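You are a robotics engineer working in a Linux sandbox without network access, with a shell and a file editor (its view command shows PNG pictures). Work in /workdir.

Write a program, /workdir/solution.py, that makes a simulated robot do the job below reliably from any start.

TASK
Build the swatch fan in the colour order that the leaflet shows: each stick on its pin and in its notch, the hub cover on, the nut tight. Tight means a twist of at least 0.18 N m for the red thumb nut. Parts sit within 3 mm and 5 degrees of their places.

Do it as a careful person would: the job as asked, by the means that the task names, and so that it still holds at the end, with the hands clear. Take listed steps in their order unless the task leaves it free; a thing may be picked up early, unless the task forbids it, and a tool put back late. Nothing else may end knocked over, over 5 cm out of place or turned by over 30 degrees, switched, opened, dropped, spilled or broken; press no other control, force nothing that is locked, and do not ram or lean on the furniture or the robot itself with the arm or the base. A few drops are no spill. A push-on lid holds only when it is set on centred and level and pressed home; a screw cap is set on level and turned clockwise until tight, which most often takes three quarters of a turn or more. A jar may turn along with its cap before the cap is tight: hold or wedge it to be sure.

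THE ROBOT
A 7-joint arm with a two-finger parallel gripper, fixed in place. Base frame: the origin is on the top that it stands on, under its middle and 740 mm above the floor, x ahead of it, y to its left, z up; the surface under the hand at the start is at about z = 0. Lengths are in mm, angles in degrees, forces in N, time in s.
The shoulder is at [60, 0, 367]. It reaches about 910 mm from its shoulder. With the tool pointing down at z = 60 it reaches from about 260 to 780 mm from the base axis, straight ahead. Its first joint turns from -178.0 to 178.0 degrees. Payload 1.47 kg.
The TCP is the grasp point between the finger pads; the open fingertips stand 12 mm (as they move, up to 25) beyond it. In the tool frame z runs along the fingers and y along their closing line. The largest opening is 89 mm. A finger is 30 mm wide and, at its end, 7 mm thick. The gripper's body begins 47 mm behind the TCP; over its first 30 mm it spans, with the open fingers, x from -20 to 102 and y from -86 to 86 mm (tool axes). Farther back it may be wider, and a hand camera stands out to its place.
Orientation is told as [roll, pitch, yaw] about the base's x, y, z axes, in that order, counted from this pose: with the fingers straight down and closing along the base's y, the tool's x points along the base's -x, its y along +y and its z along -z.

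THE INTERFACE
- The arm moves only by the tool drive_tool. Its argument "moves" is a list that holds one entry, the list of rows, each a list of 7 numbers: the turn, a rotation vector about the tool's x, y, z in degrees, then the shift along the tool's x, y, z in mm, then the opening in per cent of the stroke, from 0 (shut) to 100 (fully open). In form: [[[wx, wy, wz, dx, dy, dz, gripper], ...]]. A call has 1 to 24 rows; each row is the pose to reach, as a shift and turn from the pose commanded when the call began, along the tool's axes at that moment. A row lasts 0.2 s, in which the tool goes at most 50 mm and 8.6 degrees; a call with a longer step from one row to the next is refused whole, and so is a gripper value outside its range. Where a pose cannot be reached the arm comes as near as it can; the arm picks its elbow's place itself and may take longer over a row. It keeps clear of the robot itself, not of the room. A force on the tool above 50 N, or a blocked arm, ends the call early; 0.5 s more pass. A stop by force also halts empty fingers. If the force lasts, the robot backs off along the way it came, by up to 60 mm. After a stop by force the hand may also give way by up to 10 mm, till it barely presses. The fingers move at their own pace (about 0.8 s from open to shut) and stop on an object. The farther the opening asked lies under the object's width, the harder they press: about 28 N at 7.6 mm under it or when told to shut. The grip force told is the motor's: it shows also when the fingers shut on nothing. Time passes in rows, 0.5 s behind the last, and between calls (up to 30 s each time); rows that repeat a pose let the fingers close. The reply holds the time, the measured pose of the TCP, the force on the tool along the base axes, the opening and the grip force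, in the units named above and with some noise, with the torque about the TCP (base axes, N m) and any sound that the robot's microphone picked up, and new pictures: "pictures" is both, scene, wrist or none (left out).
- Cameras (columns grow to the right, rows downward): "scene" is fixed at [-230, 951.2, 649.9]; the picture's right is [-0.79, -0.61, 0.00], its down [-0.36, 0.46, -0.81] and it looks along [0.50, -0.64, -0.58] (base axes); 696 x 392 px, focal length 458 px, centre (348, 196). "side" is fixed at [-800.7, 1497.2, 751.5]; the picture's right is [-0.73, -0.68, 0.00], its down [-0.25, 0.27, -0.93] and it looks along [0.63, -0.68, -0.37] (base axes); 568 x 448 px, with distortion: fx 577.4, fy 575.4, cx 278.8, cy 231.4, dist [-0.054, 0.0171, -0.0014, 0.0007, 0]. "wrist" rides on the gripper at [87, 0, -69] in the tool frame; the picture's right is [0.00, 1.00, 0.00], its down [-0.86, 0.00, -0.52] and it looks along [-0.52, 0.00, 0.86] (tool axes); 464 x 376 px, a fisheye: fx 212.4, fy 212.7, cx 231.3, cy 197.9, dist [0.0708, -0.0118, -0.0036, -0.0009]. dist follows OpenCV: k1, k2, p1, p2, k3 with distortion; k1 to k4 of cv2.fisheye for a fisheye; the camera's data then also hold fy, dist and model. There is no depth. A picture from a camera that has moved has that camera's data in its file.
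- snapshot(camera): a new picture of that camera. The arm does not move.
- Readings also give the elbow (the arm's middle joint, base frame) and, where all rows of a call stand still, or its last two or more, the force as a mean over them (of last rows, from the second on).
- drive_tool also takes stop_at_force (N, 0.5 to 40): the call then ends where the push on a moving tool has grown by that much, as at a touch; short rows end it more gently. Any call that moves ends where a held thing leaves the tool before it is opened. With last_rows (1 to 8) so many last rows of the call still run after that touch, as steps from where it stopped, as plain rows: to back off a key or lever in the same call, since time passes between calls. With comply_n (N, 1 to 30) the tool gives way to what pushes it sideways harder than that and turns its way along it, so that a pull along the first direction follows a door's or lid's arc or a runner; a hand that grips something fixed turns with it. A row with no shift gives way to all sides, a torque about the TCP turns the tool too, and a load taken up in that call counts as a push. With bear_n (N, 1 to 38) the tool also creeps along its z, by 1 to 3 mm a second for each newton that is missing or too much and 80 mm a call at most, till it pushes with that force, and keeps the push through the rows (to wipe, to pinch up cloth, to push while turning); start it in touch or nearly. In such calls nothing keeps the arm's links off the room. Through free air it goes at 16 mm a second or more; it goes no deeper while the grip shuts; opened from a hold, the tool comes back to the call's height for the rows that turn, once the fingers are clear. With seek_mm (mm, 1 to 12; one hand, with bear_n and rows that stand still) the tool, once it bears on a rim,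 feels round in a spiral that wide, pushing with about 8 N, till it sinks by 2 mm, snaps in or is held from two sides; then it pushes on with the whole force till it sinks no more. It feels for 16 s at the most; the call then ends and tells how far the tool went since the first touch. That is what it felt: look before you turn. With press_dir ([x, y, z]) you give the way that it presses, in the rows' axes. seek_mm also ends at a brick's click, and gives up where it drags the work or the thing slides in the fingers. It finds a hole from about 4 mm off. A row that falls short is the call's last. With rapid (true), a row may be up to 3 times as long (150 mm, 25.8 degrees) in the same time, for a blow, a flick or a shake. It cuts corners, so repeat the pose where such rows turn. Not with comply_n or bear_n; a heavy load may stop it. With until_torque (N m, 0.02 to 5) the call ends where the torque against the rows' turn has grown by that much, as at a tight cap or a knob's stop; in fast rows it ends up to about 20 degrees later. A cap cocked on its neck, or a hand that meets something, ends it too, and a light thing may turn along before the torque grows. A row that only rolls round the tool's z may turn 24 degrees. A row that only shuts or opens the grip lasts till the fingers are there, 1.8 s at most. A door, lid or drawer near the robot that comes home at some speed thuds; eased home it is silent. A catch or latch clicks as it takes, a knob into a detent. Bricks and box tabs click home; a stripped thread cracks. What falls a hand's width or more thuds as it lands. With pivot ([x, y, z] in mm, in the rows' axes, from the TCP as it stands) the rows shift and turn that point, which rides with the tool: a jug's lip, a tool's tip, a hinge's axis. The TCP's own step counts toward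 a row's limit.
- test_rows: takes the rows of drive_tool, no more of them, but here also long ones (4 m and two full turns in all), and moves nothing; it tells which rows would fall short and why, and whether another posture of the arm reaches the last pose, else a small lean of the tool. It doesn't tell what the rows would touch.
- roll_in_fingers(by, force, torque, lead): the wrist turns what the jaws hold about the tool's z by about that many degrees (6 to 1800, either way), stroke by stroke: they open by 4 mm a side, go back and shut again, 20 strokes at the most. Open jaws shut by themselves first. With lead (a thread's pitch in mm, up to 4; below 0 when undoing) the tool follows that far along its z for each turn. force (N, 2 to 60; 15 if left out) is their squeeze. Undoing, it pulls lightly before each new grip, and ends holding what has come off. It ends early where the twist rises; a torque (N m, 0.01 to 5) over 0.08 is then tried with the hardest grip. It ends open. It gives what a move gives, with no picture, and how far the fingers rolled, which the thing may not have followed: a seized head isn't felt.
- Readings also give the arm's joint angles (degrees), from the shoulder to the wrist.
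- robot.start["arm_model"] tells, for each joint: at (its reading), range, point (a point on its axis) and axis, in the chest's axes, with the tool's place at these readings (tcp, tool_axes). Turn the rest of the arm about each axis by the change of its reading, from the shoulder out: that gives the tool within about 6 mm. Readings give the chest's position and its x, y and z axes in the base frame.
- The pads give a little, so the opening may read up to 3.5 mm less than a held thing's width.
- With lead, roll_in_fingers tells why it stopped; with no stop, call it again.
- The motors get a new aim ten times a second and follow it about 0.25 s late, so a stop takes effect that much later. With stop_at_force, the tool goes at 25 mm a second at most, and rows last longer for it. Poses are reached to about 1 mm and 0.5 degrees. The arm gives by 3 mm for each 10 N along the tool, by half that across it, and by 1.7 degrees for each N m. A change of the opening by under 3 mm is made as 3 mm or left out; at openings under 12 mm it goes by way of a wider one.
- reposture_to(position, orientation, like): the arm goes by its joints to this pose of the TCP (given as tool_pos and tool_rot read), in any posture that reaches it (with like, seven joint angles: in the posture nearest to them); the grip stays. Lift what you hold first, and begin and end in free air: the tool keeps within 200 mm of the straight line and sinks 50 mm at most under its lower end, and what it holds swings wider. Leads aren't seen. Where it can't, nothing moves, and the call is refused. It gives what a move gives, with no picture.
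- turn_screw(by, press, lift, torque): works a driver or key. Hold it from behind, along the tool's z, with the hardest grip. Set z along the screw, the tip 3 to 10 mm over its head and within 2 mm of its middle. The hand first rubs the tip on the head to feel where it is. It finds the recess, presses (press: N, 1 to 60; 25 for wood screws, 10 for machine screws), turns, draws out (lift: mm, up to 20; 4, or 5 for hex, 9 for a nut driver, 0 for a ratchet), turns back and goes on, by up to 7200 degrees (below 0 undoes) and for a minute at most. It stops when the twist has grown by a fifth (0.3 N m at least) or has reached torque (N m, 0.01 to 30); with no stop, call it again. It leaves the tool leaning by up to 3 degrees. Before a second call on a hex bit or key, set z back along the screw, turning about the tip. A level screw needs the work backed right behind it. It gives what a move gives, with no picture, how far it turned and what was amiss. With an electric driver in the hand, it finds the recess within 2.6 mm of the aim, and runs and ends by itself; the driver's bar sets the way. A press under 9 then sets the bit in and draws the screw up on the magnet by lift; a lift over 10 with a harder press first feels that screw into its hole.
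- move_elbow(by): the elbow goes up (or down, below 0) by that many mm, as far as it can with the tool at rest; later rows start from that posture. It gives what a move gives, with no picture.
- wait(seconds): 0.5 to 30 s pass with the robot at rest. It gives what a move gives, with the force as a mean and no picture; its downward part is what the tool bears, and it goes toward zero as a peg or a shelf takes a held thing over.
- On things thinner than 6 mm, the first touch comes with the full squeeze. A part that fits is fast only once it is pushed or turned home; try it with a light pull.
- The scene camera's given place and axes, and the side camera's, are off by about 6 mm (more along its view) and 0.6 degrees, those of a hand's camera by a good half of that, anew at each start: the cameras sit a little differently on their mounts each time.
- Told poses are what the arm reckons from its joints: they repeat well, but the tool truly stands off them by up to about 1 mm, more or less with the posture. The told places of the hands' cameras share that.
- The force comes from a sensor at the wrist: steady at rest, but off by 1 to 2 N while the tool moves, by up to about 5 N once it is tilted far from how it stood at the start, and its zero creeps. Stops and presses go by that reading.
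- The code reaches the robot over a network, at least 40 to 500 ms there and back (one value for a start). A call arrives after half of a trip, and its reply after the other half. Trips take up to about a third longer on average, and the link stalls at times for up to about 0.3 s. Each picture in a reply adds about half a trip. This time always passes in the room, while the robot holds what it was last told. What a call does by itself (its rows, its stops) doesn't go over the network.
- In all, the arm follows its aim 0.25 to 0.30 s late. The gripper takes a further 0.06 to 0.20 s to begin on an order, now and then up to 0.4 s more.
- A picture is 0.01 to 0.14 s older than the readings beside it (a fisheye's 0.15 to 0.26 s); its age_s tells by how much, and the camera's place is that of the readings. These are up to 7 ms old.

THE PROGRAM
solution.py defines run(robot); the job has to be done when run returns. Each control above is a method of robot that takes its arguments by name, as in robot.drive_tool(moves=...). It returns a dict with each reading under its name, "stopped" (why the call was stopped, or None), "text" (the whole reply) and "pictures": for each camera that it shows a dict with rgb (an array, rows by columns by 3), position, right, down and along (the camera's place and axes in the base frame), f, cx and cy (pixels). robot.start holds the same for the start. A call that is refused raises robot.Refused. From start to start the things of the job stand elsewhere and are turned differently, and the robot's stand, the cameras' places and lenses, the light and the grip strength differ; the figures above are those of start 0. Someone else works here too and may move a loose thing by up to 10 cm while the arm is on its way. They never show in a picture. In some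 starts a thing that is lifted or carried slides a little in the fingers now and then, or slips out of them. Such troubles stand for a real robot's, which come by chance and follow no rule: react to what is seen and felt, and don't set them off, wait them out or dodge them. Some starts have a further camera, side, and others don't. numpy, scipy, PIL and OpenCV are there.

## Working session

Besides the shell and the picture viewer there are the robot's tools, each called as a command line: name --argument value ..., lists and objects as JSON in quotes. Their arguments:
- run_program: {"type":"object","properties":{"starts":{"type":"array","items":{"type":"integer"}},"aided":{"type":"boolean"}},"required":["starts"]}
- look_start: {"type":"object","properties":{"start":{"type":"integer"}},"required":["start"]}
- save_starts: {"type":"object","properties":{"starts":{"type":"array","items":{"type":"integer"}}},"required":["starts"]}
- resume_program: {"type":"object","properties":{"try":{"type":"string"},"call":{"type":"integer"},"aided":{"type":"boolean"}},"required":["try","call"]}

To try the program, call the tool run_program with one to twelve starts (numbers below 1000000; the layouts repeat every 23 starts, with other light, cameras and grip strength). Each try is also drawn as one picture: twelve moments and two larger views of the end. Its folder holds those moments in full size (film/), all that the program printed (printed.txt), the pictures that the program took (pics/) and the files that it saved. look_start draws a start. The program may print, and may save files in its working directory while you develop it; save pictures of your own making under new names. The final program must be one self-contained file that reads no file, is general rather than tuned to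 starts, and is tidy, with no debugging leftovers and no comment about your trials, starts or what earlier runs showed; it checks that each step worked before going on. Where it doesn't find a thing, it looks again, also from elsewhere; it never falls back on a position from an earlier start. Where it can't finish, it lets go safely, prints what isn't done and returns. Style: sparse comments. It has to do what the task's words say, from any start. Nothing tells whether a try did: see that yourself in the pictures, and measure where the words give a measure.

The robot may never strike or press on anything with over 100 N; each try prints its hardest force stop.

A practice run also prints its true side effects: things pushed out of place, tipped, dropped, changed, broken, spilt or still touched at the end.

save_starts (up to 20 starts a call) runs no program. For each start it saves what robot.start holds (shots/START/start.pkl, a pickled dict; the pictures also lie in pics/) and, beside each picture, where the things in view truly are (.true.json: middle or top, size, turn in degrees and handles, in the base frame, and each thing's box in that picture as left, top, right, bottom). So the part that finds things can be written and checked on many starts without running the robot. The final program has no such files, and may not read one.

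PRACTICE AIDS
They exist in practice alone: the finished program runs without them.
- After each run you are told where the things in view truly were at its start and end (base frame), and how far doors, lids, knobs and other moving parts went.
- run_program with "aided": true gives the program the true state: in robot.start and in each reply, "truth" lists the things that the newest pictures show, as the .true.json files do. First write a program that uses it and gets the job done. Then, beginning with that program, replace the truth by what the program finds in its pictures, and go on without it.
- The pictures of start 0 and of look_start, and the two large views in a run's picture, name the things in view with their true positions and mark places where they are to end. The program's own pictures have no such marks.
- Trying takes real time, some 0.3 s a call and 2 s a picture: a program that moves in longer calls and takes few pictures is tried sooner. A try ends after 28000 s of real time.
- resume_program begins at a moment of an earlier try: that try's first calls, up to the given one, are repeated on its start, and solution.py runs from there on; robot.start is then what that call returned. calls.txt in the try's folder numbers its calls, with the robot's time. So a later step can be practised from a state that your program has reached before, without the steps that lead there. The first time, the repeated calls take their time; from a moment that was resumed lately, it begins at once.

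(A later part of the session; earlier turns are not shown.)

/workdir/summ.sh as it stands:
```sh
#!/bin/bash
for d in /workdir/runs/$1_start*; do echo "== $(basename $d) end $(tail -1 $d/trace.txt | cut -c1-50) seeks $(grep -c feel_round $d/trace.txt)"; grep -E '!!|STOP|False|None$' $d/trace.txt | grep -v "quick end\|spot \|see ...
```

run_program --starts '[14,20,22,19,18,11,8,4,28,29,30,31]' --aided true

```text
start 14: the program ran to its end; ended at 631 s after 290 calls; force stops 0; side effects: none; picture: runs/024_start14/film.png
truly, at the start (base frame, mm): swatch stand middle [391.0, 199.0, 27.0], turned -55.0 degrees; blue swatch stick middle [752.0, 351.0, 17.0], turned -50.0 degrees; red swatch stick middle [726.0, 329.0, 17.0], turned -50.0 degrees; black swatch stick middle [700.0, 307.0, 17.0], turned -50.0 degrees; yellow swatch stick middle [674.0, 285.0, 17.0], turned -50.0 degrees; pink swatch stick middle [648.0, 263.0, 17.0], turned -50.0 degrees; hub cover middle [624.0, 397.0, 12.0], turned -140.0 degrees; green swatch stick middle [365.0, -11.0, 17.0], turned -42.0 degrees; brown swatch stick middle [343.0, -36.0, 17.0], turned -42.0 degrees; orange swatch stick middle [320.0, -61.0, 17.0], turned -42.0 degrees; purple swatch stick middle [297.0, -86.0, 17.0], turned -42.0 degrees; teal swatch stick middle [274.0, -111.0, 17.0], turned -42.0 degrees; red thumb nut middle [290.0, 48.0, 11.0], turned 139.0 degrees; swatch fan leaflet middle [500.0, -183.0, 133.0], turned -137.0 degrees; grey swatch tray middle [288.0, -32.0, 9.0], turned -132.0 degrees
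truly, at the end (base frame, mm): swatch stand middle [384.0, 194.0, 27.0], turned -55.0 degrees; blue swatch stick middle [447.0, 219.0, 25.0], turned 26.0 degrees; red swatch stick middle [312.0, 266.0, 25.0], turned 115.0 degrees; black swatch stick middle [425.0, 102.0, 25.0], turned -46.0 degrees; yellow swatch stick middle [374.0, 274.0, 25.0], turned 80.0 degrees; pink swatch stick middle [455.0, 157.0, 25.0], turned -10.0 degrees; hub cover middle [356.0, 175.0, 34.0], turned 20.0 degrees; green swatch stick middle [404.0, 264.0, 25.0], turned 62.0 degrees; brown swatch stick middle [445.0, 127.0, 25.0], turned -28.0 degrees; orange swatch stick middle [343.0, 275.0, 25.0], turned 97.0 degrees; purple swatch stick middle [456.0, 188.0, 25.0], turned 8.0 degrees; teal swatch stick middle [429.0, 245.0, 25.0], turned 44.0 degrees; red thumb nut middle [355.0, 175.0, 55.0], turned 63.0 degrees; grey swatch tray middle [288.0, -32.0, 9.0], turned -132.0 degrees; swatch fan leaflet middle [500.0, -183.0, 133.0], turned -137.0 degrees; white swatch tray middle [672.0, 340.0, 9.0], turned -140.0 degrees
!! t=452.1 install: the brown stick would not go down
!! t=614.1 tighten: quick end
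The fan is built and the nut is tight.

start 20: the program ran to its end; ended at 483 s after 282 calls; force stops 0; side effects: none; picture: runs/024_start20/film.png
truly, at the start (base frame, mm): swatch stand middle [224.0, 360.0, 27.0], turned -92.0 degrees; blue swatch stick middle [337.0, 677.0, 17.0], turned 1.0 degrees; red swatch stick middle [338.0, 643.0, 17.0], turned 1.0 degrees; black swatch stick middle [338.0, 609.0, 17.0], turned 1.0 degrees; yellow swatch stick middle [339.0, 575.0, 17.0], turned 1.0 degrees; pink swatch stick middle [339.0, 541.0, 17.0], turned 1.0 degrees; hub cover middle [220.0, 606.0, 12.0], turned -89.0 degrees; green swatch stick middle [311.0, 139.0, 17.0], turned -1.0 degrees; brown swatch stick middle [311.0, 105.0, 17.0], turned -1.0 degrees; orange swatch stick middle [310.0, 71.0, 17.0], turned -1.0 degrees; purple swatch stick middle [309.0, 37.0, 17.0], turned -1.0 degrees; teal swatch stick middle [309.0, 4.0, 17.0], turned -1.0 degrees; red thumb nut middle [366.0, 208.0, 7.0], turned 12.0 degrees; swatch fan leaflet middle [540.0, 250.0, 133.0], turned -92.0 degrees; grey swatch tray middle [267.0, 72.0, 9.0], turned -91.0 degrees; white swatch tray middle [295.0, 608.0, 9.0], turned -89.0 degrees
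truly, at the end (base frame, mm): swatch stand middle [223.0, 357.0, 27.0], turned -91.0 degrees; blue swatch stick middle [288.0, 340.0, 25.0], turned -10.0 degrees; red swatch stick middle [206.0, 458.0, 25.0], turned 80.0 degrees; black swatch stick middle [202.0, 258.0, 25.0], turned -82.0 degrees; yellow swatch stick middle [262.0, 428.0, 25.0], turned 44.0 degrees; pink swatch stick middle [259.0, 285.0, 25.0], turned -46.0 degrees; hub cover middle [189.0, 358.0, 34.0], turned -1.0 degrees; green swatch stick middle [280.0, 402.0, 25.0], turned 26.0 degrees; brown swatch stick middle [233.0, 267.0, 25.0], turned -64.0 degrees; orange swatch stick middle [236.0, 448.0, 25.0], turned 62.0 degrees; purple swatch stick middle [278.0, 310.0, 25.0], turned -28.0 degrees; teal swatch stick middle [289.0, 372.0, 25.0], turned 8.0 degrees; red thumb nut middle [189.0, 358.0, 55.0], turned -81.0 degrees; white swatch tray middle [295.0, 608.0, 9.0], turned -89.0 degrees; grey swatch tray middle [267.0, 73.0, 9.0], turned -91.0 degrees; swatch fan leaflet middle [540.0, 250.0, 133.0], turned -92.0 degrees
!! t=176.7 install: the yellow stick would not go down
!! t=467.0 tighten: quick end
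The fan is built and the nut is tight.

start 22: the program ran to its end; ended at 501 s after 283 calls; force stops 0; side effects: none; picture: runs/024_start22/film.png
truly, at the start (base frame, mm): swatch stand middle [235.0, 407.0, 27.0], turned -97.0 degrees; blue swatch stick middle [334.0, 734.0, 17.0], turned -2.0 degrees; red swatch stick middle [332.0, 700.0, 17.0], turned -2.0 degrees; black swatch stick middle [331.0, 666.0, 17.0], turned -2.0 degrees; yellow swatch stick middle [330.0, 632.0, 17.0], turned -2.0 degrees; pink swatch stick middle [329.0, 598.0, 17.0], turned -2.0 degrees; hub cover middle [213.0, 670.0, 12.0], turned -92.0 degrees; green swatch stick middle [332.0, 200.0, 17.0], turned 5.0 degrees; brown swatch stick middle [334.0, 166.0, 17.0], turned 5.0 degrees; orange swatch stick middle [337.0, 132.0, 17.0], turned 5.0 degrees; purple swatch stick middle [340.0, 98.0, 17.0], turned 5.0 degrees; teal swatch stick middle [343.0, 65.0, 17.0], turned 5.0 degrees; red thumb nut middle [239.0, 198.0, 11.0], turned 23.0 degrees
truly, at the end (base frame, mm): swatch stand middle [235.0, 406.0, 27.0], turned -97.0 degrees; blue swatch stick middle [298.0, 383.0, 25.0], turned -16.0 degrees; red swatch stick middle [227.0, 507.0, 25.0], turned 74.0 degrees; black swatch stick middle [205.0, 308.0, 25.0], turned -88.0 degrees; yellow swatch stick middle [280.0, 473.0, 25.0], turned 38.0 degrees; pink swatch stick middle [264.0, 331.0, 25.0], turned -51.0 degrees; hub cover middle [201.0, 410.0, 34.0], turned -13.0 degrees; green swatch stick middle [295.0, 445.0, 25.0], turned 20.0 degrees; brown swatch stick middle [235.0, 315.0, 25.0], turned -70.0 degrees; orange swatch stick middle [256.0, 494.0, 25.0], turned 56.0 degrees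; purple swatch stick middle [285.0, 354.0, 25.0], turned -34.0 degrees; teal swatch stick middle [301.0, 414.0, 25.0], turned 2.0 degrees; red thumb nut middle [200.0, 410.0, 55.0], turned -102.0 degrees; white swatch tray middle [288.0, 667.0, 9.0], turned -92.0 degrees; grey swatch tray middle [294.0, 129.0, 9.0], turned -85.0 degrees; swatch fan leaflet middle [565.0, 320.0, 133.0], turned -90.0 degrees
truly, parts that move: pink mailer right inner wall turns from 90 (shut) to 0 (open) degrees: 0 at the start, 0 to 0 on the way, 0 at the end; pink mailer right outer wall turns from 90 (shut) to 0 (open) degrees: -0 at the start, -0 to -0 on the way, -0 at the end
!! t=485.5 tighten: quick end
The fan is built and the nut is tight.

start 19: the program ran to its end; ended at 563 s after 272 calls; force stops 0; side effects: none; picture: runs/024_start19/film.png
truly, at the start (base frame, mm): swatch stand middle [176.0, 401.0, 27.0], turned 24.0 degrees; blue swatch stick middle [320.0, 737.0, 17.0], turned -1.0 degrees; red swatch stick middle [319.0, 703.0, 17.0], turned -1.0 degrees; black swatch stick middle [318.0, 669.0, 17.0], turned -1.0 degrees; yellow swatch stick middle [318.0, 635.0, 17.0], turned -1.0 degrees; pink swatch stick middle [317.0, 601.0, 17.0], turned -1.0 degrees; hub cover middle [200.0, 671.0, 12.0], turned -91.0 degrees; green swatch stick middle [319.0, 208.0, 17.0], turned -1.0 degrees; brown swatch stick middle [318.0, 174.0, 17.0], turned -1.0 degrees; orange swatch stick middle [318.0, 140.0, 17.0], turned -1.0 degrees; purple swatch stick middle [317.0, 106.0, 17.0], turned -1.0 degrees; teal swatch stick middle [317.0, 72.0, 17.0], turned -1.0 degrees; red thumb nut middle [224.0, 225.0, 11.0], turned 81.0 degrees;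 swatch fan leaflet middle [543.0, 277.0, 133.0], turned -91.0 degrees; grey swatch tray middle [275.0, 141.0, 9.0], turned -91.0 degrees
truly, at the end (base frame, mm): swatch stand middle [177.0, 399.0, 27.0], turned 24.0 degrees; blue swatch stick middle [164.0, 465.0, 25.0], turned 105.0 degrees; red swatch stick middle [93.0, 340.0, 25.0], turned -165.0 degrees; black swatch stick middle [275.0, 422.0, 25.0], turned 33.0 degrees; yellow swatch stick middle [96.0, 403.0, 25.0], turned 159.0 degrees; pink swatch stick middle [226.0, 462.0, 25.0], turned 69.0 degrees; hub cover middle [191.0, 367.0, 34.0], turned 105.0 degrees; green swatch stick middle [112.0, 431.0, 25.0], turned 141.0 degrees; brown swatch stick middle [254.0, 446.0, 25.0], turned 51.0 degrees; orange swatch stick middle [89.0, 372.0, 25.0], turned 177.0 degrees; purple swatch stick middle [195.0, 468.0, 25.0], turned 87.0 degrees; teal swatch stick middle [135.0, 452.0, 25.0], turned 123.0 degrees; red thumb nut middle [191.0, 367.0, 55.0], turned -34.0 degrees; grey swatch tray middle [275.0, 141.0, 9.0], turned -91.0 degrees; white swatch tray middle [275.0, 670.0, 9.0], turned -91.0 degrees; swatch fan leaflet middle [543.0, 277.0, 133.0], turned -91.0 degrees
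!! t=547.0 tighten: quick end
The fan is built and the nut is tight.

start 18: the program ran to its end; ended at 539 s after 273 calls; force stops 0; side effects: none; picture: runs/024_start18/film.png
truly, at the start (base frame, mm): swatch stand middle [224.0, 353.0, 27.0], turned -84.0 degrees; blue swatch stick middle [341.0, 677.0, 17.0], turned -3.0 degrees; red swatch stick middle [339.0, 643.0, 17.0], turned -3.0 degrees; black swatch stick middle [337.0, 609.0, 17.0], turned -3.0 degrees; yellow swatch stick middle [335.0, 575.0, 17.0], turned -3.0 degrees; pink swatch stick middle [332.0, 541.0, 17.0], turned -3.0 degrees; hub cover middle [218.0, 616.0, 12.0], turned -93.0 degrees; green swatch stick middle [343.0, 163.0, 17.0], turned -2.0 degrees; brown swatch stick middle [342.0, 129.0, 17.0], turned -2.0 degrees; orange swatch stick middle [341.0, 95.0, 17.0], turned -2.0 degrees; purple swatch stick middle [339.0, 61.0, 17.0], turned -2.0 degrees; teal swatch stick middle [338.0, 27.0, 17.0], turned -2.0 degrees; red thumb nut middle [250.0, 127.0, 11.0], turned -101.0 degrees; swatch fan leaflet middle [557.0, 203.0, 133.0], turned -91.0 degrees; grey swatch tray middle [297.0, 96.0, 9.0], turned -92.0 degrees
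truly, at the end (base frame, mm): swatch stand middle [224.0, 354.0, 27.0], turned -84.0 degrees; blue swatch stick middle [290.0, 345.0, 25.0], turned -3.0 degrees; red swatch stick middle [195.0, 451.0, 25.0], turned 87.0 degrees; black swatch stick middle [215.0, 252.0, 25.0], turned -75.0 degrees; yellow swatch stick middle [253.0, 429.0, 25.0], turned 51.0 degrees; pink swatch stick middle [268.0, 287.0, 25.0], turned -39.0 degrees; hub cover middle [189.0, 351.0, 34.0], turned -2.0 degrees; green swatch stick middle [274.0, 405.0, 25.0], turned 33.0 degrees; brown swatch stick middle [245.0, 265.0, 25.0], turned -57.0 degrees; orange swatch stick middle [225.0, 445.0, 25.0], turned 69.0 degrees; purple swatch stick middle [284.0, 314.0, 25.0], turned -21.0 degrees; teal swatch stick middle [287.0, 376.0, 25.0], turned 15.0 degrees; red thumb nut middle [189.0, 350.0, 55.0], turned -165.0 degrees; grey swatch tray middle [297.0, 97.0, 9.0], turned -92.0 degrees; white swatch tray middle [293.0, 612.0, 9.0], turned -93.0 degrees; swatch fan leaflet middle [557.0, 203.0, 133.0], turned -91.0 degrees
!! t=521.3 tighten: quick end
The fan is built and the nut is tight.

start 11: the program ran to its end; ended at 631 s after 277 calls; force stops 0; side effects: none; picture: runs/024_start11/film.png
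truly, at the start (base frame, mm): swatch stand middle [399.0, -319.0, 27.0], turned 178.0 degrees; blue swatch stick middle [734.0, -316.0, 17.0], turned -90.0 degrees; red swatch stick middle [700.0, -316.0, 17.0], turned -90.0 degrees; black swatch stick middle [666.0, -316.0, 17.0], turned -90.0 degrees; yellow swatch stick middle [632.0, -316.0, 17.0], turned -90.0 degrees; pink swatch stick middle [598.0, -316.0, 17.0], turned -90.0 degrees; hub cover middle [667.0, -198.0, 12.0], turned 180.0 degrees; green swatch stick middle [194.0, -327.0, 17.0], turned -90.0 degrees; brown swatch stick middle [160.0, -326.0, 17.0], turned -90.0 degrees; orange swatch stick middle [126.0, -326.0, 17.0], turned -90.0 degrees; purple swatch stick middle [92.0, -326.0, 17.0], turned -90.0 degrees; teal swatch stick middle [58.0, -326.0, 17.0], turned -90.0 degrees; red thumb nut middle [70.0, -205.0, 11.0], turned 168.0 degrees; swatch fan leaflet middle [225.0, -551.0, 133.0], turned 173.0 degrees; grey swatch tray middle [126.0, -283.0, 9.0], turned 180.0 degrees
truly, at the end (base frame, mm): swatch stand middle [398.0, -319.0, 27.0], turned 179.0 degrees; blue swatch stick middle [382.0, -384.0, 25.0], turned -100.0 degrees; red swatch stick middle [499.0, -303.0, 25.0], turned -10.0 degrees; black swatch stick middle [299.0, -298.0, 25.0], turned -172.0 degrees; yellow swatch stick middle [470.0, -357.0, 25.0], turned -46.0 degrees; pink swatch stick middle [326.0, -355.0, 25.0], turned -136.0 degrees; hub cover middle [400.0, -285.0, 34.0], turned -92.0 degrees; green swatch stick middle [443.0, -375.0, 25.0], turned -64.0 degrees; brown swatch stick middle [308.0, -329.0, 25.0], turned -154.0 degrees; orange swatch stick middle [489.0, -332.0, 25.0], turned -28.0 degrees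; purple swatch stick middle [352.0, -374.0, 25.0], turned -118.0 degrees; teal swatch stick middle [414.0, -385.0, 25.0], turned -82.0 degrees; red thumb nut middle [399.0, -284.0, 55.0], turned 115.0 degrees; swatch fan leaflet middle [225.0, -551.0, 133.0], turned 173.0 degrees; white swatch tray middle [666.0, -273.0, 9.0], turned 180.0 degrees; grey swatch tray middle [126.0, -283.0, 9.0], turned 180.0 degrees
!! t=612.9 tighten: quick end
The fan is built and the nut is tight.

start 8: the program ran to its end; ended at 627 s after 342 calls; force stops 0; side effects: none; picture: runs/024_start8/film.png
truly, at the start (base frame, mm): swatch stand middle [174.0, 369.0, 27.0], turned 11.0 degrees; blue swatch stick middle [338.0, 673.0, 17.0], turned -3.0 degrees; red swatch stick middle [336.0, 639.0, 17.0], turned -3.0 degrees; black swatch stick middle [334.0, 605.0, 17.0], turned -3.0 degrees; yellow swatch stick middle [332.0, 571.0, 17.0], turned -3.0 degrees; pink swatch stick middle [330.0, 537.0, 17.0], turned -3.0 degrees; hub cover middle [216.0, 612.0, 12.0], turned -93.0 degrees; green swatch stick middle [315.0, 163.0, 17.0], turned 6.0 degrees; brown swatch stick middle [318.0, 130.0, 17.0], turned 6.0 degrees; orange swatch stick middle [321.0, 96.0, 17.0], turned 6.0 degrees; purple swatch stick middle [325.0, 62.0, 17.0], turned 6.0 degrees; teal swatch stick middle [328.0, 28.0, 17.0], turned 6.0 degrees; red thumb nut middle [218.0, 129.0, 11.0], turned -24.0 degrees; white swatch tray middle [291.0, 607.0, 9.0], turned -93.0 degrees
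truly, at the end (base frame, mm): swatch stand middle [89.0, 323.0, 27.0], turned 13.0 degrees; blue swatch stick middle [89.0, 390.0, 25.0], turned 94.0 degrees; red swatch stick middle [-4.0, 282.0, 25.0], turned -176.0 degrees; black swatch stick middle [191.0, 327.0, 25.0], turned 22.0 degrees; yellow swatch stick middle [11.0, 343.0, 25.0], turned 148.0 degrees; pink swatch stick middle [150.0, 375.0, 25.0], turned 58.0 degrees; hub cover middle [216.0, 611.0, 12.0], turned -169.0 degrees; green swatch stick middle [32.0, 367.0, 25.0], turned 130.0 degrees; brown swatch stick middle [174.0, 354.0, 25.0], turned 40.0 degrees; orange swatch stick middle [-2.0, 314.0, 25.0], turned 166.0 degrees; purple swatch stick middle [121.0, 388.0, 25.0], turned 76.0 degrees; teal swatch stick middle [59.0, 383.0, 25.0], turned 112.0 degrees; red thumb nut middle [218.0, 129.0, 11.0], turned -24.0 degrees; white swatch tray middle [291.0, 607.0, 9.0], turned -93.0 degrees; pink staff t-shirt middle [433.0, 846.0, 49.0], its own corners (two of the hem, then the upper outer ends) [[558.0, 851.0, 13.0], [422.0, 849.0, 5.0], [535.0, 921.0, 5.0], [508.0, 784.0, 5.0]], the middle of its top edge [296.0, 877.0, 6.0], 12% lying open; shirt basket middle [425.0, 850.0, 35.0], turned -90.0 degrees
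!! t=457.7 install: there is no room for the hand
!! t=460.9 install: there is no room for the hand
!! t=493.4 install: there is no room for the hand
!! t=496.7 install: there is no room for the hand
!! t=499.9 install: there is no room for the hand
!! t=532.5 install: there is no room for the hand
!! t=535.8 install: there is no room for the hand
!! t=539.1 install: there is no room for the hand
!! t=571.8 install: there is no room for the hand
!! t=575.1 install: there is no room for the hand
!! t=578.3 install: there is no room for the hand
!! t=610.8 install: there is no room for the hand
Stopped because there is no room for the hand. Not done: the hub cover is not in place; the thumb nut is not in place; the nut is not tight.

start 4: the program ran to its end; ended at 521 s after 274 calls; force stops 0; side effects: none; picture: runs/024_start4/film.png
truly, at the start (base frame, mm): swatch stand middle [272.0, 373.0, 27.0], turned 1.0 degrees; blue swatch stick middle [317.0, 731.0, 17.0], turned -3.0 degrees; red swatch stick middle [315.0, 697.0, 17.0], turned -3.0 degrees; black swatch stick middle [314.0, 663.0, 17.0], turned -3.0 degrees; yellow swatch stick middle [312.0, 629.0, 17.0], turned -3.0 degrees; pink swatch stick middle [311.0, 595.0, 17.0], turned -3.0 degrees; hub cover middle [196.0, 668.0, 12.0], turned -93.0 degrees; green swatch stick middle [320.0, 191.0, 17.0], turned 7.0 degrees; brown swatch stick middle [324.0, 157.0, 17.0], turned 7.0 degrees; orange swatch stick middle [328.0, 123.0, 17.0], turned 7.0 degrees; purple swatch stick middle [331.0, 89.0, 17.0], turned 7.0 degrees; teal swatch stick middle [335.0, 55.0, 17.0], turned 7.0 degrees; red thumb nut middle [242.0, 59.0, 11.0], turned 4.0 degrees; white swatch tray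 middle [270.0, 665.0, 9.0], turned -93.0 degrees
truly, at the end (base frame, mm): swatch stand middle [271.0, 372.0, 27.0], turned 2.0 degrees; blue swatch stick middle [285.0, 438.0, 25.0], turned 83.0 degrees; red swatch stick middle [172.0, 349.0, 25.0], turned 173.0 degrees; black swatch stick middle [372.0, 356.0, 25.0], turned 11.0 degrees; yellow swatch stick middle [198.0, 406.0, 25.0], turned 137.0 degrees; pink swatch stick middle [342.0, 411.0, 25.0], turned 47.0 degrees; hub cover middle [273.0, 338.0, 34.0], turned 84.0 degrees; green swatch stick middle [223.0, 426.0, 25.0], turned 119.0 degrees; brown swatch stick middle [361.0, 387.0, 25.0], turned 29.0 degrees; orange swatch stick middle [180.0, 380.0, 25.0], turned 155.0 degrees; purple swatch stick middle [315.0, 429.0, 25.0], turned 65.0 degrees; teal swatch stick middle [253.0, 437.0, 25.0], turned 101.0 degrees; red thumb nut middle [272.0, 337.0, 55.0], turned -57.0 degrees; grey swatch tray middle [284.0, 118.0, 9.0], turned -83.0 degrees; swatch fan leaflet middle [542.0, 185.0, 133.0], turned -91.0 degrees; white swatch tray middle [271.0, 665.0, 9.0], turned -92.0 degrees
!! t=505.8 tighten: quick end
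The fan is built and the nut is tight.

start 28: the program ran to its end; ended at 644 s after 273 calls; force stops 0; side effects: none; picture: runs/024_start28/film.png
truly, at the start (base frame, mm): swatch stand middle [256.0, 405.0, 27.0], turned 26.0 degrees; blue swatch stick middle [328.0, 732.0, 17.0], turned -2.0 degrees; red swatch stick middle [327.0, 698.0, 17.0], turned -2.0 degrees; black swatch stick middle [326.0, 664.0, 17.0], turned -2.0 degrees; yellow swatch stick middle [324.0, 630.0, 17.0], turned -2.0 degrees; pink swatch stick middle [323.0, 596.0, 17.0], turned -2.0 degrees; hub cover middle [207.0, 669.0, 12.0], turned -92.0 degrees; green swatch stick middle [339.0, 212.0, 17.0], turned -2.0 degrees; brown swatch stick middle [338.0, 178.0, 17.0], turned -2.0 degrees; orange swatch stick middle [337.0, 144.0, 17.0], turned -2.0 degrees; purple swatch stick middle [335.0, 110.0, 17.0], turned -2.0 degrees; teal swatch stick middle [334.0, 76.0, 17.0], turned -2.0 degrees; red thumb nut middle [244.0, 177.0, 11.0], turned -101.0 degrees; swatch fan leaflet middle [570.0, 335.0, 133.0], turned -90.0 degrees; grey swatch tray middle [293.0, 146.0, 9.0], turned -92.0 degrees
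truly, at the end (base frame, mm): swatch stand middle [255.0, 403.0, 27.0], turned 26.0 degrees; blue swatch stick middle [241.0, 469.0, 25.0], turned 107.0 degrees; red swatch stick middle [174.0, 342.0, 25.0], turned -163.0 degrees; black swatch stick middle [354.0, 430.0, 25.0], turned 35.0 degrees; yellow swatch stick middle [175.0, 405.0, 25.0], turned 161.0 degrees; pink swatch stick middle [303.0, 468.0, 25.0], turned 71.0 degrees; hub cover middle [271.0, 372.0, 34.0], turned 107.0 degrees; green swatch stick middle [189.0, 433.0, 25.0], turned 143.0 degrees; brown swatch stick middle [331.0, 454.0, 25.0], turned 53.0 degrees; orange swatch stick middle [169.0, 373.0, 25.0], turned 179.0 degrees; purple swatch stick middle [272.0, 474.0, 25.0], turned 89.0 degrees; teal swatch stick middle [213.0, 455.0, 25.0], turned 125.0 degrees; red thumb nut middle [271.0, 372.0, 55.0], turned 178.0 degrees; grey swatch tray middle [293.0, 146.0, 9.0], turned -92.0 degrees; swatch fan leaflet middle [570.0, 335.0, 133.0], turned -90.0 degrees; white swatch tray middle [282.0, 666.0, 9.0], turned -92.0 degrees
!! t=625.4 tighten: quick end
The fan is built and the nut is tight.

start 29: the program ran to its end; ended at 5 s after 3 calls; force stops 0; side effects: none; picture: runs/024_start29/film.png
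truly, at the start (base frame, mm): swatch stand middle [432.0, 114.0, 27.0], turned -139.0 degrees; blue swatch stick middle [740.0, 290.0, 17.0], turned -53.0 degrees; red swatch stick middle [713.0, 269.0, 17.0], turned -53.0 degrees; black swatch stick middle [686.0, 248.0, 17.0], turned -53.0 degrees; yellow swatch stick middle [659.0, 228.0, 17.0], turned -53.0 degrees; pink swatch stick middle [632.0, 207.0, 17.0], turned -53.0 degrees; hub cover middle [614.0, 342.0, 12.0], turned -143.0 degrees; green swatch stick middle [353.0, -90.0, 17.0], turned -43.0 degrees; brown swatch stick middle [330.0, -115.0, 17.0], turned -43.0 degrees; orange swatch stick middle [306.0, -140.0, 17.0], turned -43.0 degrees; purple swatch stick middle [283.0, -165.0, 17.0], turned -43.0 degrees; teal swatch stick middle [260.0, -189.0, 17.0], turned -43.0 degrees; red thumb nut middle [241.0, -38.0, 11.0], turned 70.0 degrees; swatch fan leaflet middle [601.0, -189.0, 133.0], turned -136.0 degrees; grey swatch tray middle [275.0, -110.0, 9.0], turned -133.0 degrees
truly, at the end (base frame, mm): swatch stand middle [432.0, 114.0, 27.0], turned -139.0 degrees; blue swatch stick middle [740.0, 290.0, 17.0], turned -53.0 degrees; red swatch stick middle [713.0, 269.0, 17.0], turned -53.0 degrees; black swatch stick middle [686.0, 248.0, 17.0], turned -53.0 degrees; yellow swatch stick middle [659.0, 228.0, 17.0], turned -53.0 degrees; pink swatch stick middle [632.0, 207.0, 17.0], turned -53.0 degrees; hub cover middle [614.0, 342.0, 12.0], turned -143.0 degrees; green swatch stick middle [353.0, -90.0, 17.0], turned -43.0 degrees; brown swatch stick middle [330.0, -115.0, 17.0], turned -43.0 degrees; orange swatch stick middle [306.0, -140.0, 17.0], turned -43.0 degrees; purple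 swatch stick middle [283.0, -165.0, 17.0], turned -43.0 degrees; teal swatch stick middle [260.0, -189.0, 17.0], turned -43.0 degrees; red thumb nut middle [241.0, -38.0, 11.0], turned 70.0 degrees; swatch fan leaflet middle [601.0, -189.0, 133.0], turned -136.0 degrees
!! t=5.2 travel: there is no free way for the hand
Stopped because there is no free way for the hand. Not done: the red stick is not in place; the orange stick is not in place; the yellow stick is not in place; the green stick is not in place; the teal stick is not in place; the blue stick is not in place; the purple stick is not in place; the pink stick is not in place; the brown stick is not in place; the black stick is not in place; the hub cover is not in place; the thumb nut is not in place; the nut is not tight.

start 30: the program ran to its end; ended at 513 s after 272 calls; force stops 0; side effects: none; picture: runs/024_start30/film.png
truly, at the start (base frame, mm): swatch stand middle [473.0, 154.0, 27.0], turned 147.0 degrees; blue swatch stick middle [747.0, 358.0, 17.0], turned -41.0 degrees; red swatch stick middle [724.0, 332.0, 17.0], turned -41.0 degrees; black swatch stick middle [702.0, 307.0, 17.0], turned -41.0 degrees; yellow swatch stick middle [679.0, 281.0, 17.0], turned -41.0 degrees; pink swatch stick middle [657.0, 256.0, 17.0], turned -41.0 degrees; hub cover middle [613.0, 385.0, 12.0], turned -131.0 degrees; green swatch stick middle [366.0, 6.0, 17.0], turned -46.0 degrees; brown swatch stick middle [341.0, -18.0, 17.0], turned -46.0 degrees; orange swatch stick middle [317.0, -42.0, 17.0], turned -46.0 degrees; purple swatch stick middle [293.0, -66.0, 17.0], turned -46.0 degrees; teal swatch stick middle [269.0, -89.0, 17.0], turned -46.0 degrees; red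 thumb nut middle [264.0, 84.0, 11.0], turned 113.0 degrees; grey swatch tray middle [287.0, -11.0, 9.0], turned -136.0 degrees; swatch fan leaflet middle [595.0, -151.0, 133.0], turned -137.0 degrees
truly, at the end (base frame, mm): swatch stand middle [473.0, 153.0, 27.0], turned 147.0 degrees; blue swatch stick middle [424.0, 107.0, 25.0], turned -132.0 degrees; red swatch stick middle [567.0, 114.0, 25.0], turned -42.0 degrees; black swatch stick middle [399.0, 223.0, 25.0], turned 156.0 degrees; yellow swatch stick middle [512.0, 83.0, 25.0], turned -78.0 degrees; pink swatch stick middle [392.0, 160.0, 25.0], turned -168.0 degrees; hub cover middle [492.0, 182.0, 34.0], turned -129.0 degrees; green swatch stick middle [481.0, 81.0, 25.0], turned -96.0 degrees; brown swatch stick middle [391.0, 192.0, 25.0], turned 174.0 degrees; orange swatch stick middle [543.0, 94.0, 25.0], turned -60.0 degrees; purple swatch stick middle [404.0, 131.0, 25.0], turned -150.0 degrees; teal swatch stick middle [450.0, 90.0, 25.0], turned -114.0 degrees; red thumb nut middle [491.0, 182.0, 55.0], turned 14.0 degrees; white swatch tray middle [669.0, 335.0, 9.0], turned -131.0 degrees; grey swatch tray middle [287.0, -11.0, 9.0], turned -135.0 degrees; swatch fan leaflet middle [595.0, -151.0, 133.0], turned -137.0 degrees
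!! t=494.5 tighten: quick end
The fan is built and the nut is tight.

start 31: the program ran to its end; ended at 525 s after 274 calls; force stops 0; side effects: none; picture: runs/024_start31/film.png
truly, at the start (base frame, mm): swatch stand middle [174.0, 369.0, 27.0], turned 11.0 degrees; blue swatch stick middle [338.0, 673.0, 17.0], turned -3.0 degrees; red swatch stick middle [336.0, 639.0, 17.0], turned -3.0 degrees; black swatch stick middle [334.0, 605.0, 17.0], turned -3.0 degrees; yellow swatch stick middle [332.0, 571.0, 17.0], turned -3.0 degrees; pink swatch stick middle [330.0, 537.0, 17.0], turned -3.0 degrees; hub cover middle [216.0, 612.0, 12.0], turned -93.0 degrees; green swatch stick middle [315.0, 163.0, 17.0], turned 6.0 degrees; brown swatch stick middle [318.0, 130.0, 17.0], turned 6.0 degrees; orange swatch stick middle [321.0, 96.0, 17.0], turned 6.0 degrees; purple swatch stick middle [325.0, 62.0, 17.0], turned 6.0 degrees; teal swatch stick middle [328.0, 28.0, 17.0], turned 6.0 degrees; red thumb nut middle [218.0, 129.0, 11.0], turned -24.0 degrees; swatch fan leaflet middle [561.0, 175.0, 133.0], turned -84.0 degrees; white swatch tray middle [291.0, 607.0, 9.0], turned -93.0 degrees; grey swatch tray middle [278.0, 91.0, 9.0], turned -84.0 degrees
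truly, at the end (base frame, mm): swatch stand middle [172.0, 367.0, 27.0], turned 10.0 degrees; blue swatch stick middle [175.0, 434.0, 25.0], turned 92.0 degrees; red swatch stick middle [77.0, 330.0, 25.0], turned -178.0 degrees; black swatch stick middle [274.0, 367.0, 25.0], turned 19.0 degrees; yellow swatch stick middle [95.0, 390.0, 25.0], turned 145.0 degrees; pink swatch stick middle [235.0, 416.0, 25.0], turned 56.0 degrees; hub cover middle [178.0, 333.0, 34.0], turned 92.0 degrees; green swatch stick middle [116.0, 413.0, 25.0], turned 128.0 degrees; brown swatch stick middle [258.0, 395.0, 25.0], turned 38.0 degrees; orange swatch stick middle [81.0, 362.0, 25.0], turned 163.0 degrees; purple swatch stick middle [207.0, 430.0, 25.0], turned 74.0 degrees; teal swatch stick middle [144.0, 428.0, 25.0], turned 110.0 degrees; red thumb nut middle [178.0, 333.0, 55.0], turned -93.0 degrees; grey swatch tray middle [278.0, 91.0, 9.0], turned -84.0 degrees; white swatch tray middle [291.0, 607.0, 9.0], turned -93.0 degrees; swatch fan leaflet middle [561.0, 175.0, 133.0], turned -84.0 degrees
!! t=509.7 tighten: quick end
The fan is built and the nut is tight.
```

```bash
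cd /workdir; ./summ.sh 024 200 6; cat runs/024_start29/trace.txt | cut -c1-300; cat runs/024_start29/calls.txt; grep -h -B1 feel_round runs/024*/trace.txt | grep -v '^--' | cut -c1-200 | head -70
```

```text
== 024_start11 end  628.8 c276 p77 recover done seeks 4
 412.0 c177 p51 note STOP stopped in row 2: it sank and bears again, or is held from two sides F=[0.5, -0.8, 0.6] M=[0.0, -0.01, 0.02] the tool went since the first touch: [-0.8, 0.2, -2.4]
 456.4 c197 p56 note STOP stopped in row 2: it sank and bears again, or is held from two sides F=[0.0, 0.1, 0.7] M=[-0.03, 0.05, 0.0] the tool went since the first touch: [-1.0, -0.2, -2.7]
 500.0 c217 p61 note STOP stopped in row 2: it sank and bears again, or is held from two sides F=[0.9, 0.2, 0.6] M=[-0.01, 0.01, 0.01] the tool went since the first touch: [-0.8, -0.4, -0.1]
 513.1 c224 p63 sits yellow stick False
 593.9 c261 p73 note STOP stopped in row 2: it sank and bears again, or is held from two sides F=[0.6, 0.1, 0.4] M=[-0.06, 0.03, 0.02] the tool went since the first touch: [-1.1, 0.9, -5.7]
== 024_start14 end  628.7 c288 p77 recover done seeks 2
   4.1 c3 p-1 note STOP  F=[0.2, 0.2, 0.2] M=[-0.02, 0.02, 0.0] out of reach, approached as far as the arm can: row 1
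 452.1 c202 p55 note STOP  F=[-2.1, 1.0, 3.7] M=[0.03, -0.08, 0.11] the tool went since the first touch: [-1.3, -1.6, 0.1]
 452.1 c202 p55 !! install Trouble the brown stick would not go down [438.5, 137.6, 44.1, -0.3, 0.6, -31.8] [18.5, 26.0, 1.2, 140.7, -1.7, 13.9, -127.0] []
 594.7 c272 p73 note STOP  F=[7.0, -6.5, 7.1] M=[-0.05, -0.07, 0.01] the tool went since the first touch: [-5.9, -1.7, -0.6]
== 024_start18 end  536.5 c272 p76 recover done seeks 2
 359.8 c177 p51 note STOP stopped in row 2: it sank and bears again, or is held from two sides F=[-0.5, 1.0, 0.3] M=[-0.12, -0.03, -0.01] the tool went since the first touch: [0.8, -0.1, -2.5]
 504.1 c257 p72 note STOP stopped in row 2: it sank and bears again, or is held from two sides F=[-0.8, 0.9, 0.1] M=[-0.2, -0.05, 0.01] the tool went since the first touch: [0.2, -0.2, -5.6]
== 024_start19 end  560.9 c271 p75 recover done seeks 4
 108.9 c41 p15 note STOP stopped in row 2: it sank and bears again, or is held from two sides F=[-0.3, 0.7, 0.3] M=[0.0, -0.02, -0.01] the tool went since the first touch: [0.7, -0.6, 0.0]
 159.1 c61 p20 note STOP stopped in row 2: it sank and bears again, or is held from two sides F=[-0.1, 0.6, 0.5] M=[-0.01, -0.01, 0.13] the tool went since the first touch: [-0.1, -0.9, -0.3]
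 210.6 c81 p25 note STOP  F=[-0.1, -0.9, 2.2] M=[0.04, 0.08, 0.01] the tool went since the first touch: [-0.6, -0.7, -0.4]
 401.8 c177 p50 note STOP stopped in row 2: it sank and bears again, or is held from two sides F=[0.3, -0.4, 1.1] M=[0.13, 0.0, 0.0] the tool went since the first touch: [0.5, -0.2, -3.0]
== 024_start20 end  480.9 c281 p78 recover done seeks 1
 149.1 c62 p21 note STOP stopped in row 2: it sank and bears again, or is held from two sides F=[0.0, -0.5, 2.1] M=[-0.1, 0.06, 0.0] the tool went since the first touch: [-1.8, -2.9, -0.8]
 176.7 c81 p26 !! install Trouble the yellow stick would not go down [252.6, 418.3, 45.7, -0.9, 0.9, 42.0] [65.6, 31.7, -0.2, 128.0, 0.4, 21.4, -157.0] []
== 024_start22 end  499.5 c282 p81 recover done seeks 3
 165.9 c71 p26 note STOP stopped in row 2: it sank and bears again, or is held from two sides F=[-0.4, 0.2, 0.5] M=[0.03, -0.07, 0.0] the tool went since the first touch: [0.0, -1.7, -0.1]
 314.4 c168 p51 note STOP stopped in row 2: it sank and bears again, or is held from two sides F=[0.1, 0.0, 0.0] M=[0.0, 0.0, 0.0] the tool went since the first touch: [-0.2, -1.6, -2.4]
 379.2 c207 p61 note STOP stopped in row 2: it sank and bears again, or is held from two sides F=[-1.1, 0.9, 0.0] M=[-0.05, -0.06, 0.01] the tool went since the first touch: [0.5, -1.2, -3.1]
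== 024_start28 end  641.6 c272 p76 recover done seeks 3
 128.8 c43 p16 note STOP stopped in row 2: it sank and bears again, or is held from two sides F=[0.1, 1.0, 0.5] M=[0.04, 0.02, -0.03] the tool went since the first touch: [-0.4, -2.2, -3.0]
 177.6 c63 p21 note STOP stopped in row 2: it sank and bears again, or is held from two sides F=[0.2, 1.1, 0.4] M=[0.02, -0.01, -0.03] the tool went since the first touch: [0.3, -1.4, -2.9]
 226.3 c83 p26 note STOP stopped in row 2: it sank and bears again, or is held from two sides F=[0.1, 0.8, 0.2] M=[0.01, 0.03, -0.02] the tool went since the first touch: [-1.1, -0.6, -0.2]
== 024_start29 end    5.2 c4 p-1 !! travel Trouble there is no free w seeks 0
   3.4 c3 p-1 note STOP  F=[-0.1, -0.3, 0.2] M=[0.05, -0.02, 0.01] out of reach, approached as far as the arm can: row 1
   5.2 c4 p-1 !! travel Trouble there is no free way for the hand [462.7, 0.1, 439.9, -0.1, -0.3, 15.0] [116.7, 26.4, -129.9, 113.1, 20.1, 84.6, 146.8] [[417.2, 149.2, 320.0, -0.0, -0.0, -37.3]]
== 024_start30 end  510.6 c271 p76 recover done seeks 3
 172.2 c80 p26 note STOP stopped in row 2: it sank and bears again, or is held from two sides F=[0.8, 0.8, 0.9] M=[-0.06, -0.09, 0.0] the tool went since the first touch: [-1.7, -0.4, -0.2]
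 211.7 c100 p31 note STOP stopped in row 2: it sank and bears again, or is held from two sides F=[0.0, 0.1, 0.8] M=[-0.11, -0.09, 0.0] the tool went since the first touch: [-1.1, -0.1, -0.1]
 377.1 c196 p56 note STOP stopped in row 2: it sank and bears again, or is held from two sides F=[-1.2, -0.3, 1.7] M=[-0.05, -0.17, -0.02] the tool went since the first touch: [-0.9, -1.2, -0.2]
== 024_start31 end  523.4 c273 p76 recover done seeks 1
 370.6 c179 p51 note STOP  F=[0.3, 3.1, 1.0] M=[0.1, 0.02, -0.26] the tool went since the first touch: [-1.3, -2.4, -0.3]
== 024_start4 end  519.2 c273 p76 recover done seeks 1
 117.8 c43 p16 note STOP stopped in row 2: it sank and bears again, or is held from two sides F=[0.2, 1.0, 0.9] M=[-0.08, -0.05, 0.04] the tool went since the first touch: [-1.6, -2.8, -0.2]
== 024_start8 end  625.2 c342 p85 put_back done seeks 2
 114.4 c44 p16 note STOP stopped in row 2: it sank and bears again, or is held from two sides F=[0.3, 0.5, 0.2] M=[0.05, -0.01, -0.01] the tool went since the first touch: [-0.7, -1.6, -0.3]
 426.5 c225 p61 note STOP stopped in row 2: it sank and bears again, or is held from two sides F=[-0.1, -0.6, -0.2] M=[0.09, -0.03, 0.0] the tool went since the first touch: [-1.1, 0.2, -0.4]
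 457.7 c242 p66 !! install Trouble there is no room for the hand [96.6, 289.5, 158.2, 0.1, 0.2, -77.7] [80.2, -14.4, 2.9, 164.7, 1.7, 29.5, -20.7] []
 460.9 c245 p67 !! install Trouble there is no room for the hand [96.5, 289.5, 158.6, -0.1, -0.3, -77.7] [80.0, -14.2, 3.2, 164.3, 1.2, 30.2, -20.2] []
 493.4 c263 p70 !! install Trouble there is no room for the hand [96.1, 289.9, 158.1, 0.2, 0.0, -77.6] [80.5, -14.3, 2.8, 164.6, 1.3, 29.6, -20.4] []
 496.7 c266 p71 !! install Trouble there is no room for the hand [96.1, 289.9, 158.1, 0.2, 0.0, -77.6] [80.5, -14.3, 2.8, 164.6, 1.3, 29.6, -20.4] []
   3.4 c3 p-1 note STOP  F=[-0.1, -0.3, 0.2] M=[0.05, -0.02, 0.01] out of reach, approached as far as the arm can: row 1
   5.2 c4 p-1 !! travel Trouble there is no free way for the hand [462.7, 0.1, 439.9, -0.1, -0.3, 15.0] [116.7, 26.4, -129.9, 113.1, 20.1, 84.6, 146.8] [[417.2, 149.2, 320.0, -0.0, -0.0, -37.3]]
1 1.3 s drive_tool
2 3.4 s move_elbow
3 5.2 s drive_tool
 412.0 c177 p51 note STOP stopped in row 2: it sank and bears again, or is held from two sides F=[0.5, -0.8, 0.6] M=[0.0, -0.01, 0.02] the tool went since the first touch: [-0.8, 0.2, -2.4]
 412.0 c177 p51 feel_round 2.9 stopped in row 2: it sank and bears again, or is held from two sides; the commanded pose i
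 456.4 c197 p56 note STOP stopped in row 2: it sank and bears again, or is held from two sides F=[0.0, 0.1, 0.7] M=[-0.03, 0.05, 0.0] the tool went since the first touch: [-1.0, -0.2, -2.7]
 456.4 c197 p56 feel_round 2.9 stopped in row 2: it sank and bears again, or is held from two sides; the commanded pose i
 500.0 c217 p61 note STOP stopped in row 2: it sank and bears again, or is held from two sides F=[0.9, 0.2, 0.6] M=[-0.01, 0.01, 0.01] the tool went since the first touch: [-0.8, -0.4, -0.1]
 500.0 c217 p61 feel_round 2.7 stopped in row 2: it sank and bears again, or is held from two sides; the commanded pose i
 593.9 c261 p73 note STOP stopped in row 2: it sank and bears again, or is held from two sides F=[0.6, 0.1, 0.4] M=[-0.06, 0.03, 0.02] the tool went since the first touch: [-1.1, 0.9, -5.7]
 593.9 c261 p73 feel_round 5.8 stopped in row 2: it sank and bears again, or is held from two sides; the commanded pose i
 452.1 c202 p55 note STOP  F=[-2.1, 1.0, 3.7] M=[0.03, -0.08, 0.11] the tool went since the first touch: [-1.3, -1.6, 0.1]
 452.1 c202 p55 feel_round 0.0 
 594.7 c272 p73 note STOP  F=[7.0, -6.5, 7.1] M=[-0.05, -0.07, 0.01] the tool went since the first touch: [-5.9, -1.7, -0.6]
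 594.7 c272 p73 feel_round 5.9 
 359.8 c177 p51 note STOP stopped in row 2: it sank and bears again, or is held from two sides F=[-0.5, 1.0, 0.3] M=[-0.12, -0.03, -0.01] the tool went since the first touch: [0.8, -0.1, -2.5]
 359.8 c177 p51 feel_round 3.0 stopped in row 2: it sank and bears again, or is held from two sides; the commanded pose i
 504.1 c257 p72 note STOP stopped in row 2: it sank and bears again, or is held from two sides F=[-0.8, 0.9, 0.1] M=[-0.2, -0.05, 0.01] the tool went since the first touch: [0.2, -0.2, -5.6]
 504.1 c257 p72 feel_round 5.7 stopped in row 2: it sank and bears again, or is held from two sides; the commanded pose i
 108.9 c41 p15 note STOP stopped in row 2: it sank and bears again, or is held from two sides F=[-0.3, 0.7, 0.3] M=[0.0, -0.02, -0.01] the tool went since the first touch: [0.7, -0.6, 0.0]
 108.9 c41 p15 feel_round -0.2 stopped in row 2: it sank and bears again, or is held from two sides; the commanded pose i
 159.1 c61 p20 note STOP stopped in row 2: it sank and bears again, or is held from two sides F=[-0.1, 0.6, 0.5] M=[-0.01, -0.01, 0.13] the tool went since the first touch: [-0.1, -0.9, -0.3]
 159.1 c61 p20 feel_round 2.6 stopped in row 2: it sank and bears again, or is held from two sides; the commanded pose i
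 210.6 c81 p25 note STOP  F=[-0.1, -0.9, 2.2] M=[0.04, 0.08, 0.01] the tool went since the first touch: [-0.6, -0.7, -0.4]
 210.6 c81 p25 feel_round 2.6 
 401.8 c177 p50 note STOP stopped in row 2: it sank and bears again, or is held from two sides F=[0.3, -0.4, 1.1] M=[0.13, 0.0, 0.0] the tool went since the first touch: [0.5, -0.2, -3.0]
 401.8 c177 p50 feel_round 3.2 stopped in row 2: it sank and bears again, or is held from two sides; the commanded pose i
 149.1 c62 p21 note STOP stopped in row 2: it sank and bears again, or is held from two sides F=[0.0, -0.5, 2.1] M=[-0.1, 0.06, 0.0] the tool went since the first touch: [-1.8, -2.9, -0.8]
 149.1 c62 p21 feel_round 1.0 stopped in row 2: it sank and bears again, or is held from two sides; the commanded pose i
 165.9 c71 p26 note STOP stopped in row 2: it sank and bears again, or is held from two sides F=[-0.4, 0.2, 0.5] M=[0.03, -0.07, 0.0] the tool went since the first touch: [0.0, -1.7, -0.1]
 165.9 c71 p26 feel_round 0.3 stopped in row 2: it sank and bears again, or is held from two sides; the commanded pose i
 314.4 c168 p51 note STOP stopped in row 2: it sank and bears again, or is held from two sides F=[0.1, 0.0, 0.0] M=[0.0, 0.0, 0.0] the tool went since the first touch: [-0.2, -1.6, -2.4]
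 314.4 c168 p51 feel_round 2.7 stopped in row 2: it sank and bears again, or is held from two sides; the commanded pose i
 379.2 c207 p61 note STOP stopped in row 2: it sank and bears again, or is held from two sides F=[-1.1, 0.9, 0.0] M=[-0.05, -0.06, 0.01] the tool went since the first touch: [0.5, -1.2, -3.1]
 379.2 c207 p61 feel_round 3.3 stopped in row 2: it sank and bears again, or is held from two sides; the commanded pose i
 128.8 c43 p16 note STOP stopped in row 2: it sank and bears again, or is held from two sides F=[0.1, 1.0, 0.5] M=[0.04, 0.02, -0.03] the tool went since the first touch: [-0.4, -2.2, -3.0]
 128.8 c43 p16 feel_round 3.1 stopped in row 2: it sank and bears again, or is held from two sides; the commanded pose i
 177.6 c63 p21 note STOP stopped in row 2: it sank and bears again, or is held from two sides F=[0.2, 1.1, 0.4] M=[0.02, -0.01, -0.03] the tool went since the first touch: [0.3, -1.4, -2.9]
 177.6 c63 p21 feel_round 3.3 stopped in row 2: it sank and bears again, or is held from two sides; the commanded pose i
 226.3 c83 p26 note STOP stopped in row 2: it sank and bears again, or is held from two sides F=[0.1, 0.8, 0.2] M=[0.01, 0.03, -0.02] the tool went since the first touch: [-1.1, -0.6, -0.2]
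 226.3 c83 p26 feel_round 1.6 stopped in row 2: it sank and bears again, or is held from two sides; the commanded pose i
 172.2 c80 p26 note STOP stopped in row 2: it sank and bears again, or is held from two sides F=[0.8, 0.8, 0.9] M=[-0.06, -0.09, 0.0] the tool went since the first touch: [-1.7, -0.4, -0.2]
 172.2 c80 p26 feel_round 2.3 stopped in row 2: it sank and bears again, or is held from two sides; the commanded pose i
 211.7 c100 p31 note STOP stopped in row 2: it sank and bears again, or is held from two sides F=[0.0, 0.1, 0.8] M=[-0.11, -0.09, 0.0] the tool went since the first touch: [-1.1, -0.1, -0.1]
 211.7 c100 p31 feel_round 2.4 stopped in row 2: it sank and bears again, or is held from two sides; the commanded pose i
 377.1 c196 p56 note STOP stopped in row 2: it sank and bears again, or is held from two sides F=[-1.2, -0.3, 1.7] M=[-0.05, -0.17, -0.02] the tool went since the first touch: [-0.9, -1.2, -0.2]
 377.1 c196 p56 feel_round 2.3 stopped in row 2: it sank and bears again, or is held from two sides; the commanded pose i
 370.6 c179 p51 note STOP  F=[0.3, 3.1, 1.0] M=[0.1, 0.02, -0.26] the tool went since the first touch: [-1.3, -2.4, -0.3]
 370.6 c179 p51 feel_round 0.6 
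 117.8 c43 p16 note STOP stopped in row 2: it sank and bears again, or is held from two sides F=[0.2, 1.0, 0.9] M=[-0.08, -0.05, 0.04] the tool went since the first touch: [-1.6, -2.8, -0.2]
 117.8 c43 p16 feel_round 2.9 stopped in row 2: it sank and bears again, or is held from two sides; the commanded pose i
 114.4 c44 p16 note STOP stopped in row 2: it sank and bears again, or is held from two sides F=[0.3, 0.5, 0.2] M=[0.05, -0.01, -0.01] the tool went since the first touch: [-0.7, -1.6, -0.3]
 114.4 c44 p16 feel_round 2.9 stopped in row 2: it sank and bears again, or is held from two sides; the commanded pose i
 426.5 c225 p61 note STOP stopped in row 2: it sank and bears again, or is held from two sides F=[-0.1, -0.6, -0.2] M=[0.09, -0.03, 0.0] the tool went since the first touch: [-1.1, 0.2, -0.4]
 426.5 c225 p61 feel_round 2.8 stopped in row 2: it sank and bears again, or is held from two sides; the commanded pose i
```

save_starts --starts '[29,51,52,53,54,55,56,57,58,59,60,61,62,63,64,65,66,67,68,69]'

```text
shots/29: start.pkl, pics/000_scene.true.json, pics/000_wrist.true.json, pics/000_side.true.json
shots/51: start.pkl, pics/000_scene.true.json, pics/000_wrist.true.json, pics/000_side.true.json
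shots/52: start.pkl, pics/000_scene.true.json, pics/000_wrist.true.json, pics/000_side.true.json
shots/53: start.pkl, pics/000_scene.true.json, pics/000_wrist.true.json, pics/000_side.true.json
shots/54: start.pkl, pics/000_scene.true.json, pics/000_wrist.true.json, pics/000_side.true.json
shots/55: start.pkl, pics/000_scene.true.json, pics/000_wrist.true.json, pics/000_side.true.json
shots/56: start.pkl, pics/000_scene.true.json, pics/000_wrist.true.json, pics/000_side.true.json
shots/57: start.pkl, pics/000_scene.true.json, pics/000_wrist.true.json, pics/000_side.true.json
shots/58: start.pkl, pics/000_scene.true.json, pics/000_wrist.true.json, pics/000_side.true.json
shots/59: start.pkl, pics/000_scene.true.json, pics/000_wrist.true.json, pics/000_side.true.json
shots/60: start.pkl, pics/000_scene.true.json, pics/000_wrist.true.json, pics/000_side.true.json
shots/61: start.pkl, pics/000_scene.true.json, pics/000_wrist.true.json, pics/000_side.true.json
shots/62: start.pkl, pics/000_scene.true.json, pics/000_wrist.true.json, pics/000_side.true.json
shots/63: start.pkl, pics/000_scene.true.json, pics/000_wrist.true.json, pics/000_side.true.json
shots/64: start.pkl, pics/000_scene.true.json, pics/000_wrist.true.json, pics/000_side.true.json
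shots/65: start.pkl, pics/000_scene.true.json, pics/000_wrist.true.json, pics/000_side.true.json
shots/66: start.pkl, pics/000_scene.true.json, pics/000_wrist.true.json, pics/000_side.true.json
shots/67: start.pkl, pics/000_scene.true.json, pics/000_wrist.true.json, pics/000_side.true.json
shots/68: start.pkl, pics/000_scene.true.json, pics/000_wrist.true.json, pics/000_side.true.json
shots/69: start.pkl, pics/000_scene.true.json, pics/000_wrist.true.json, pics/000_side.true.json
```

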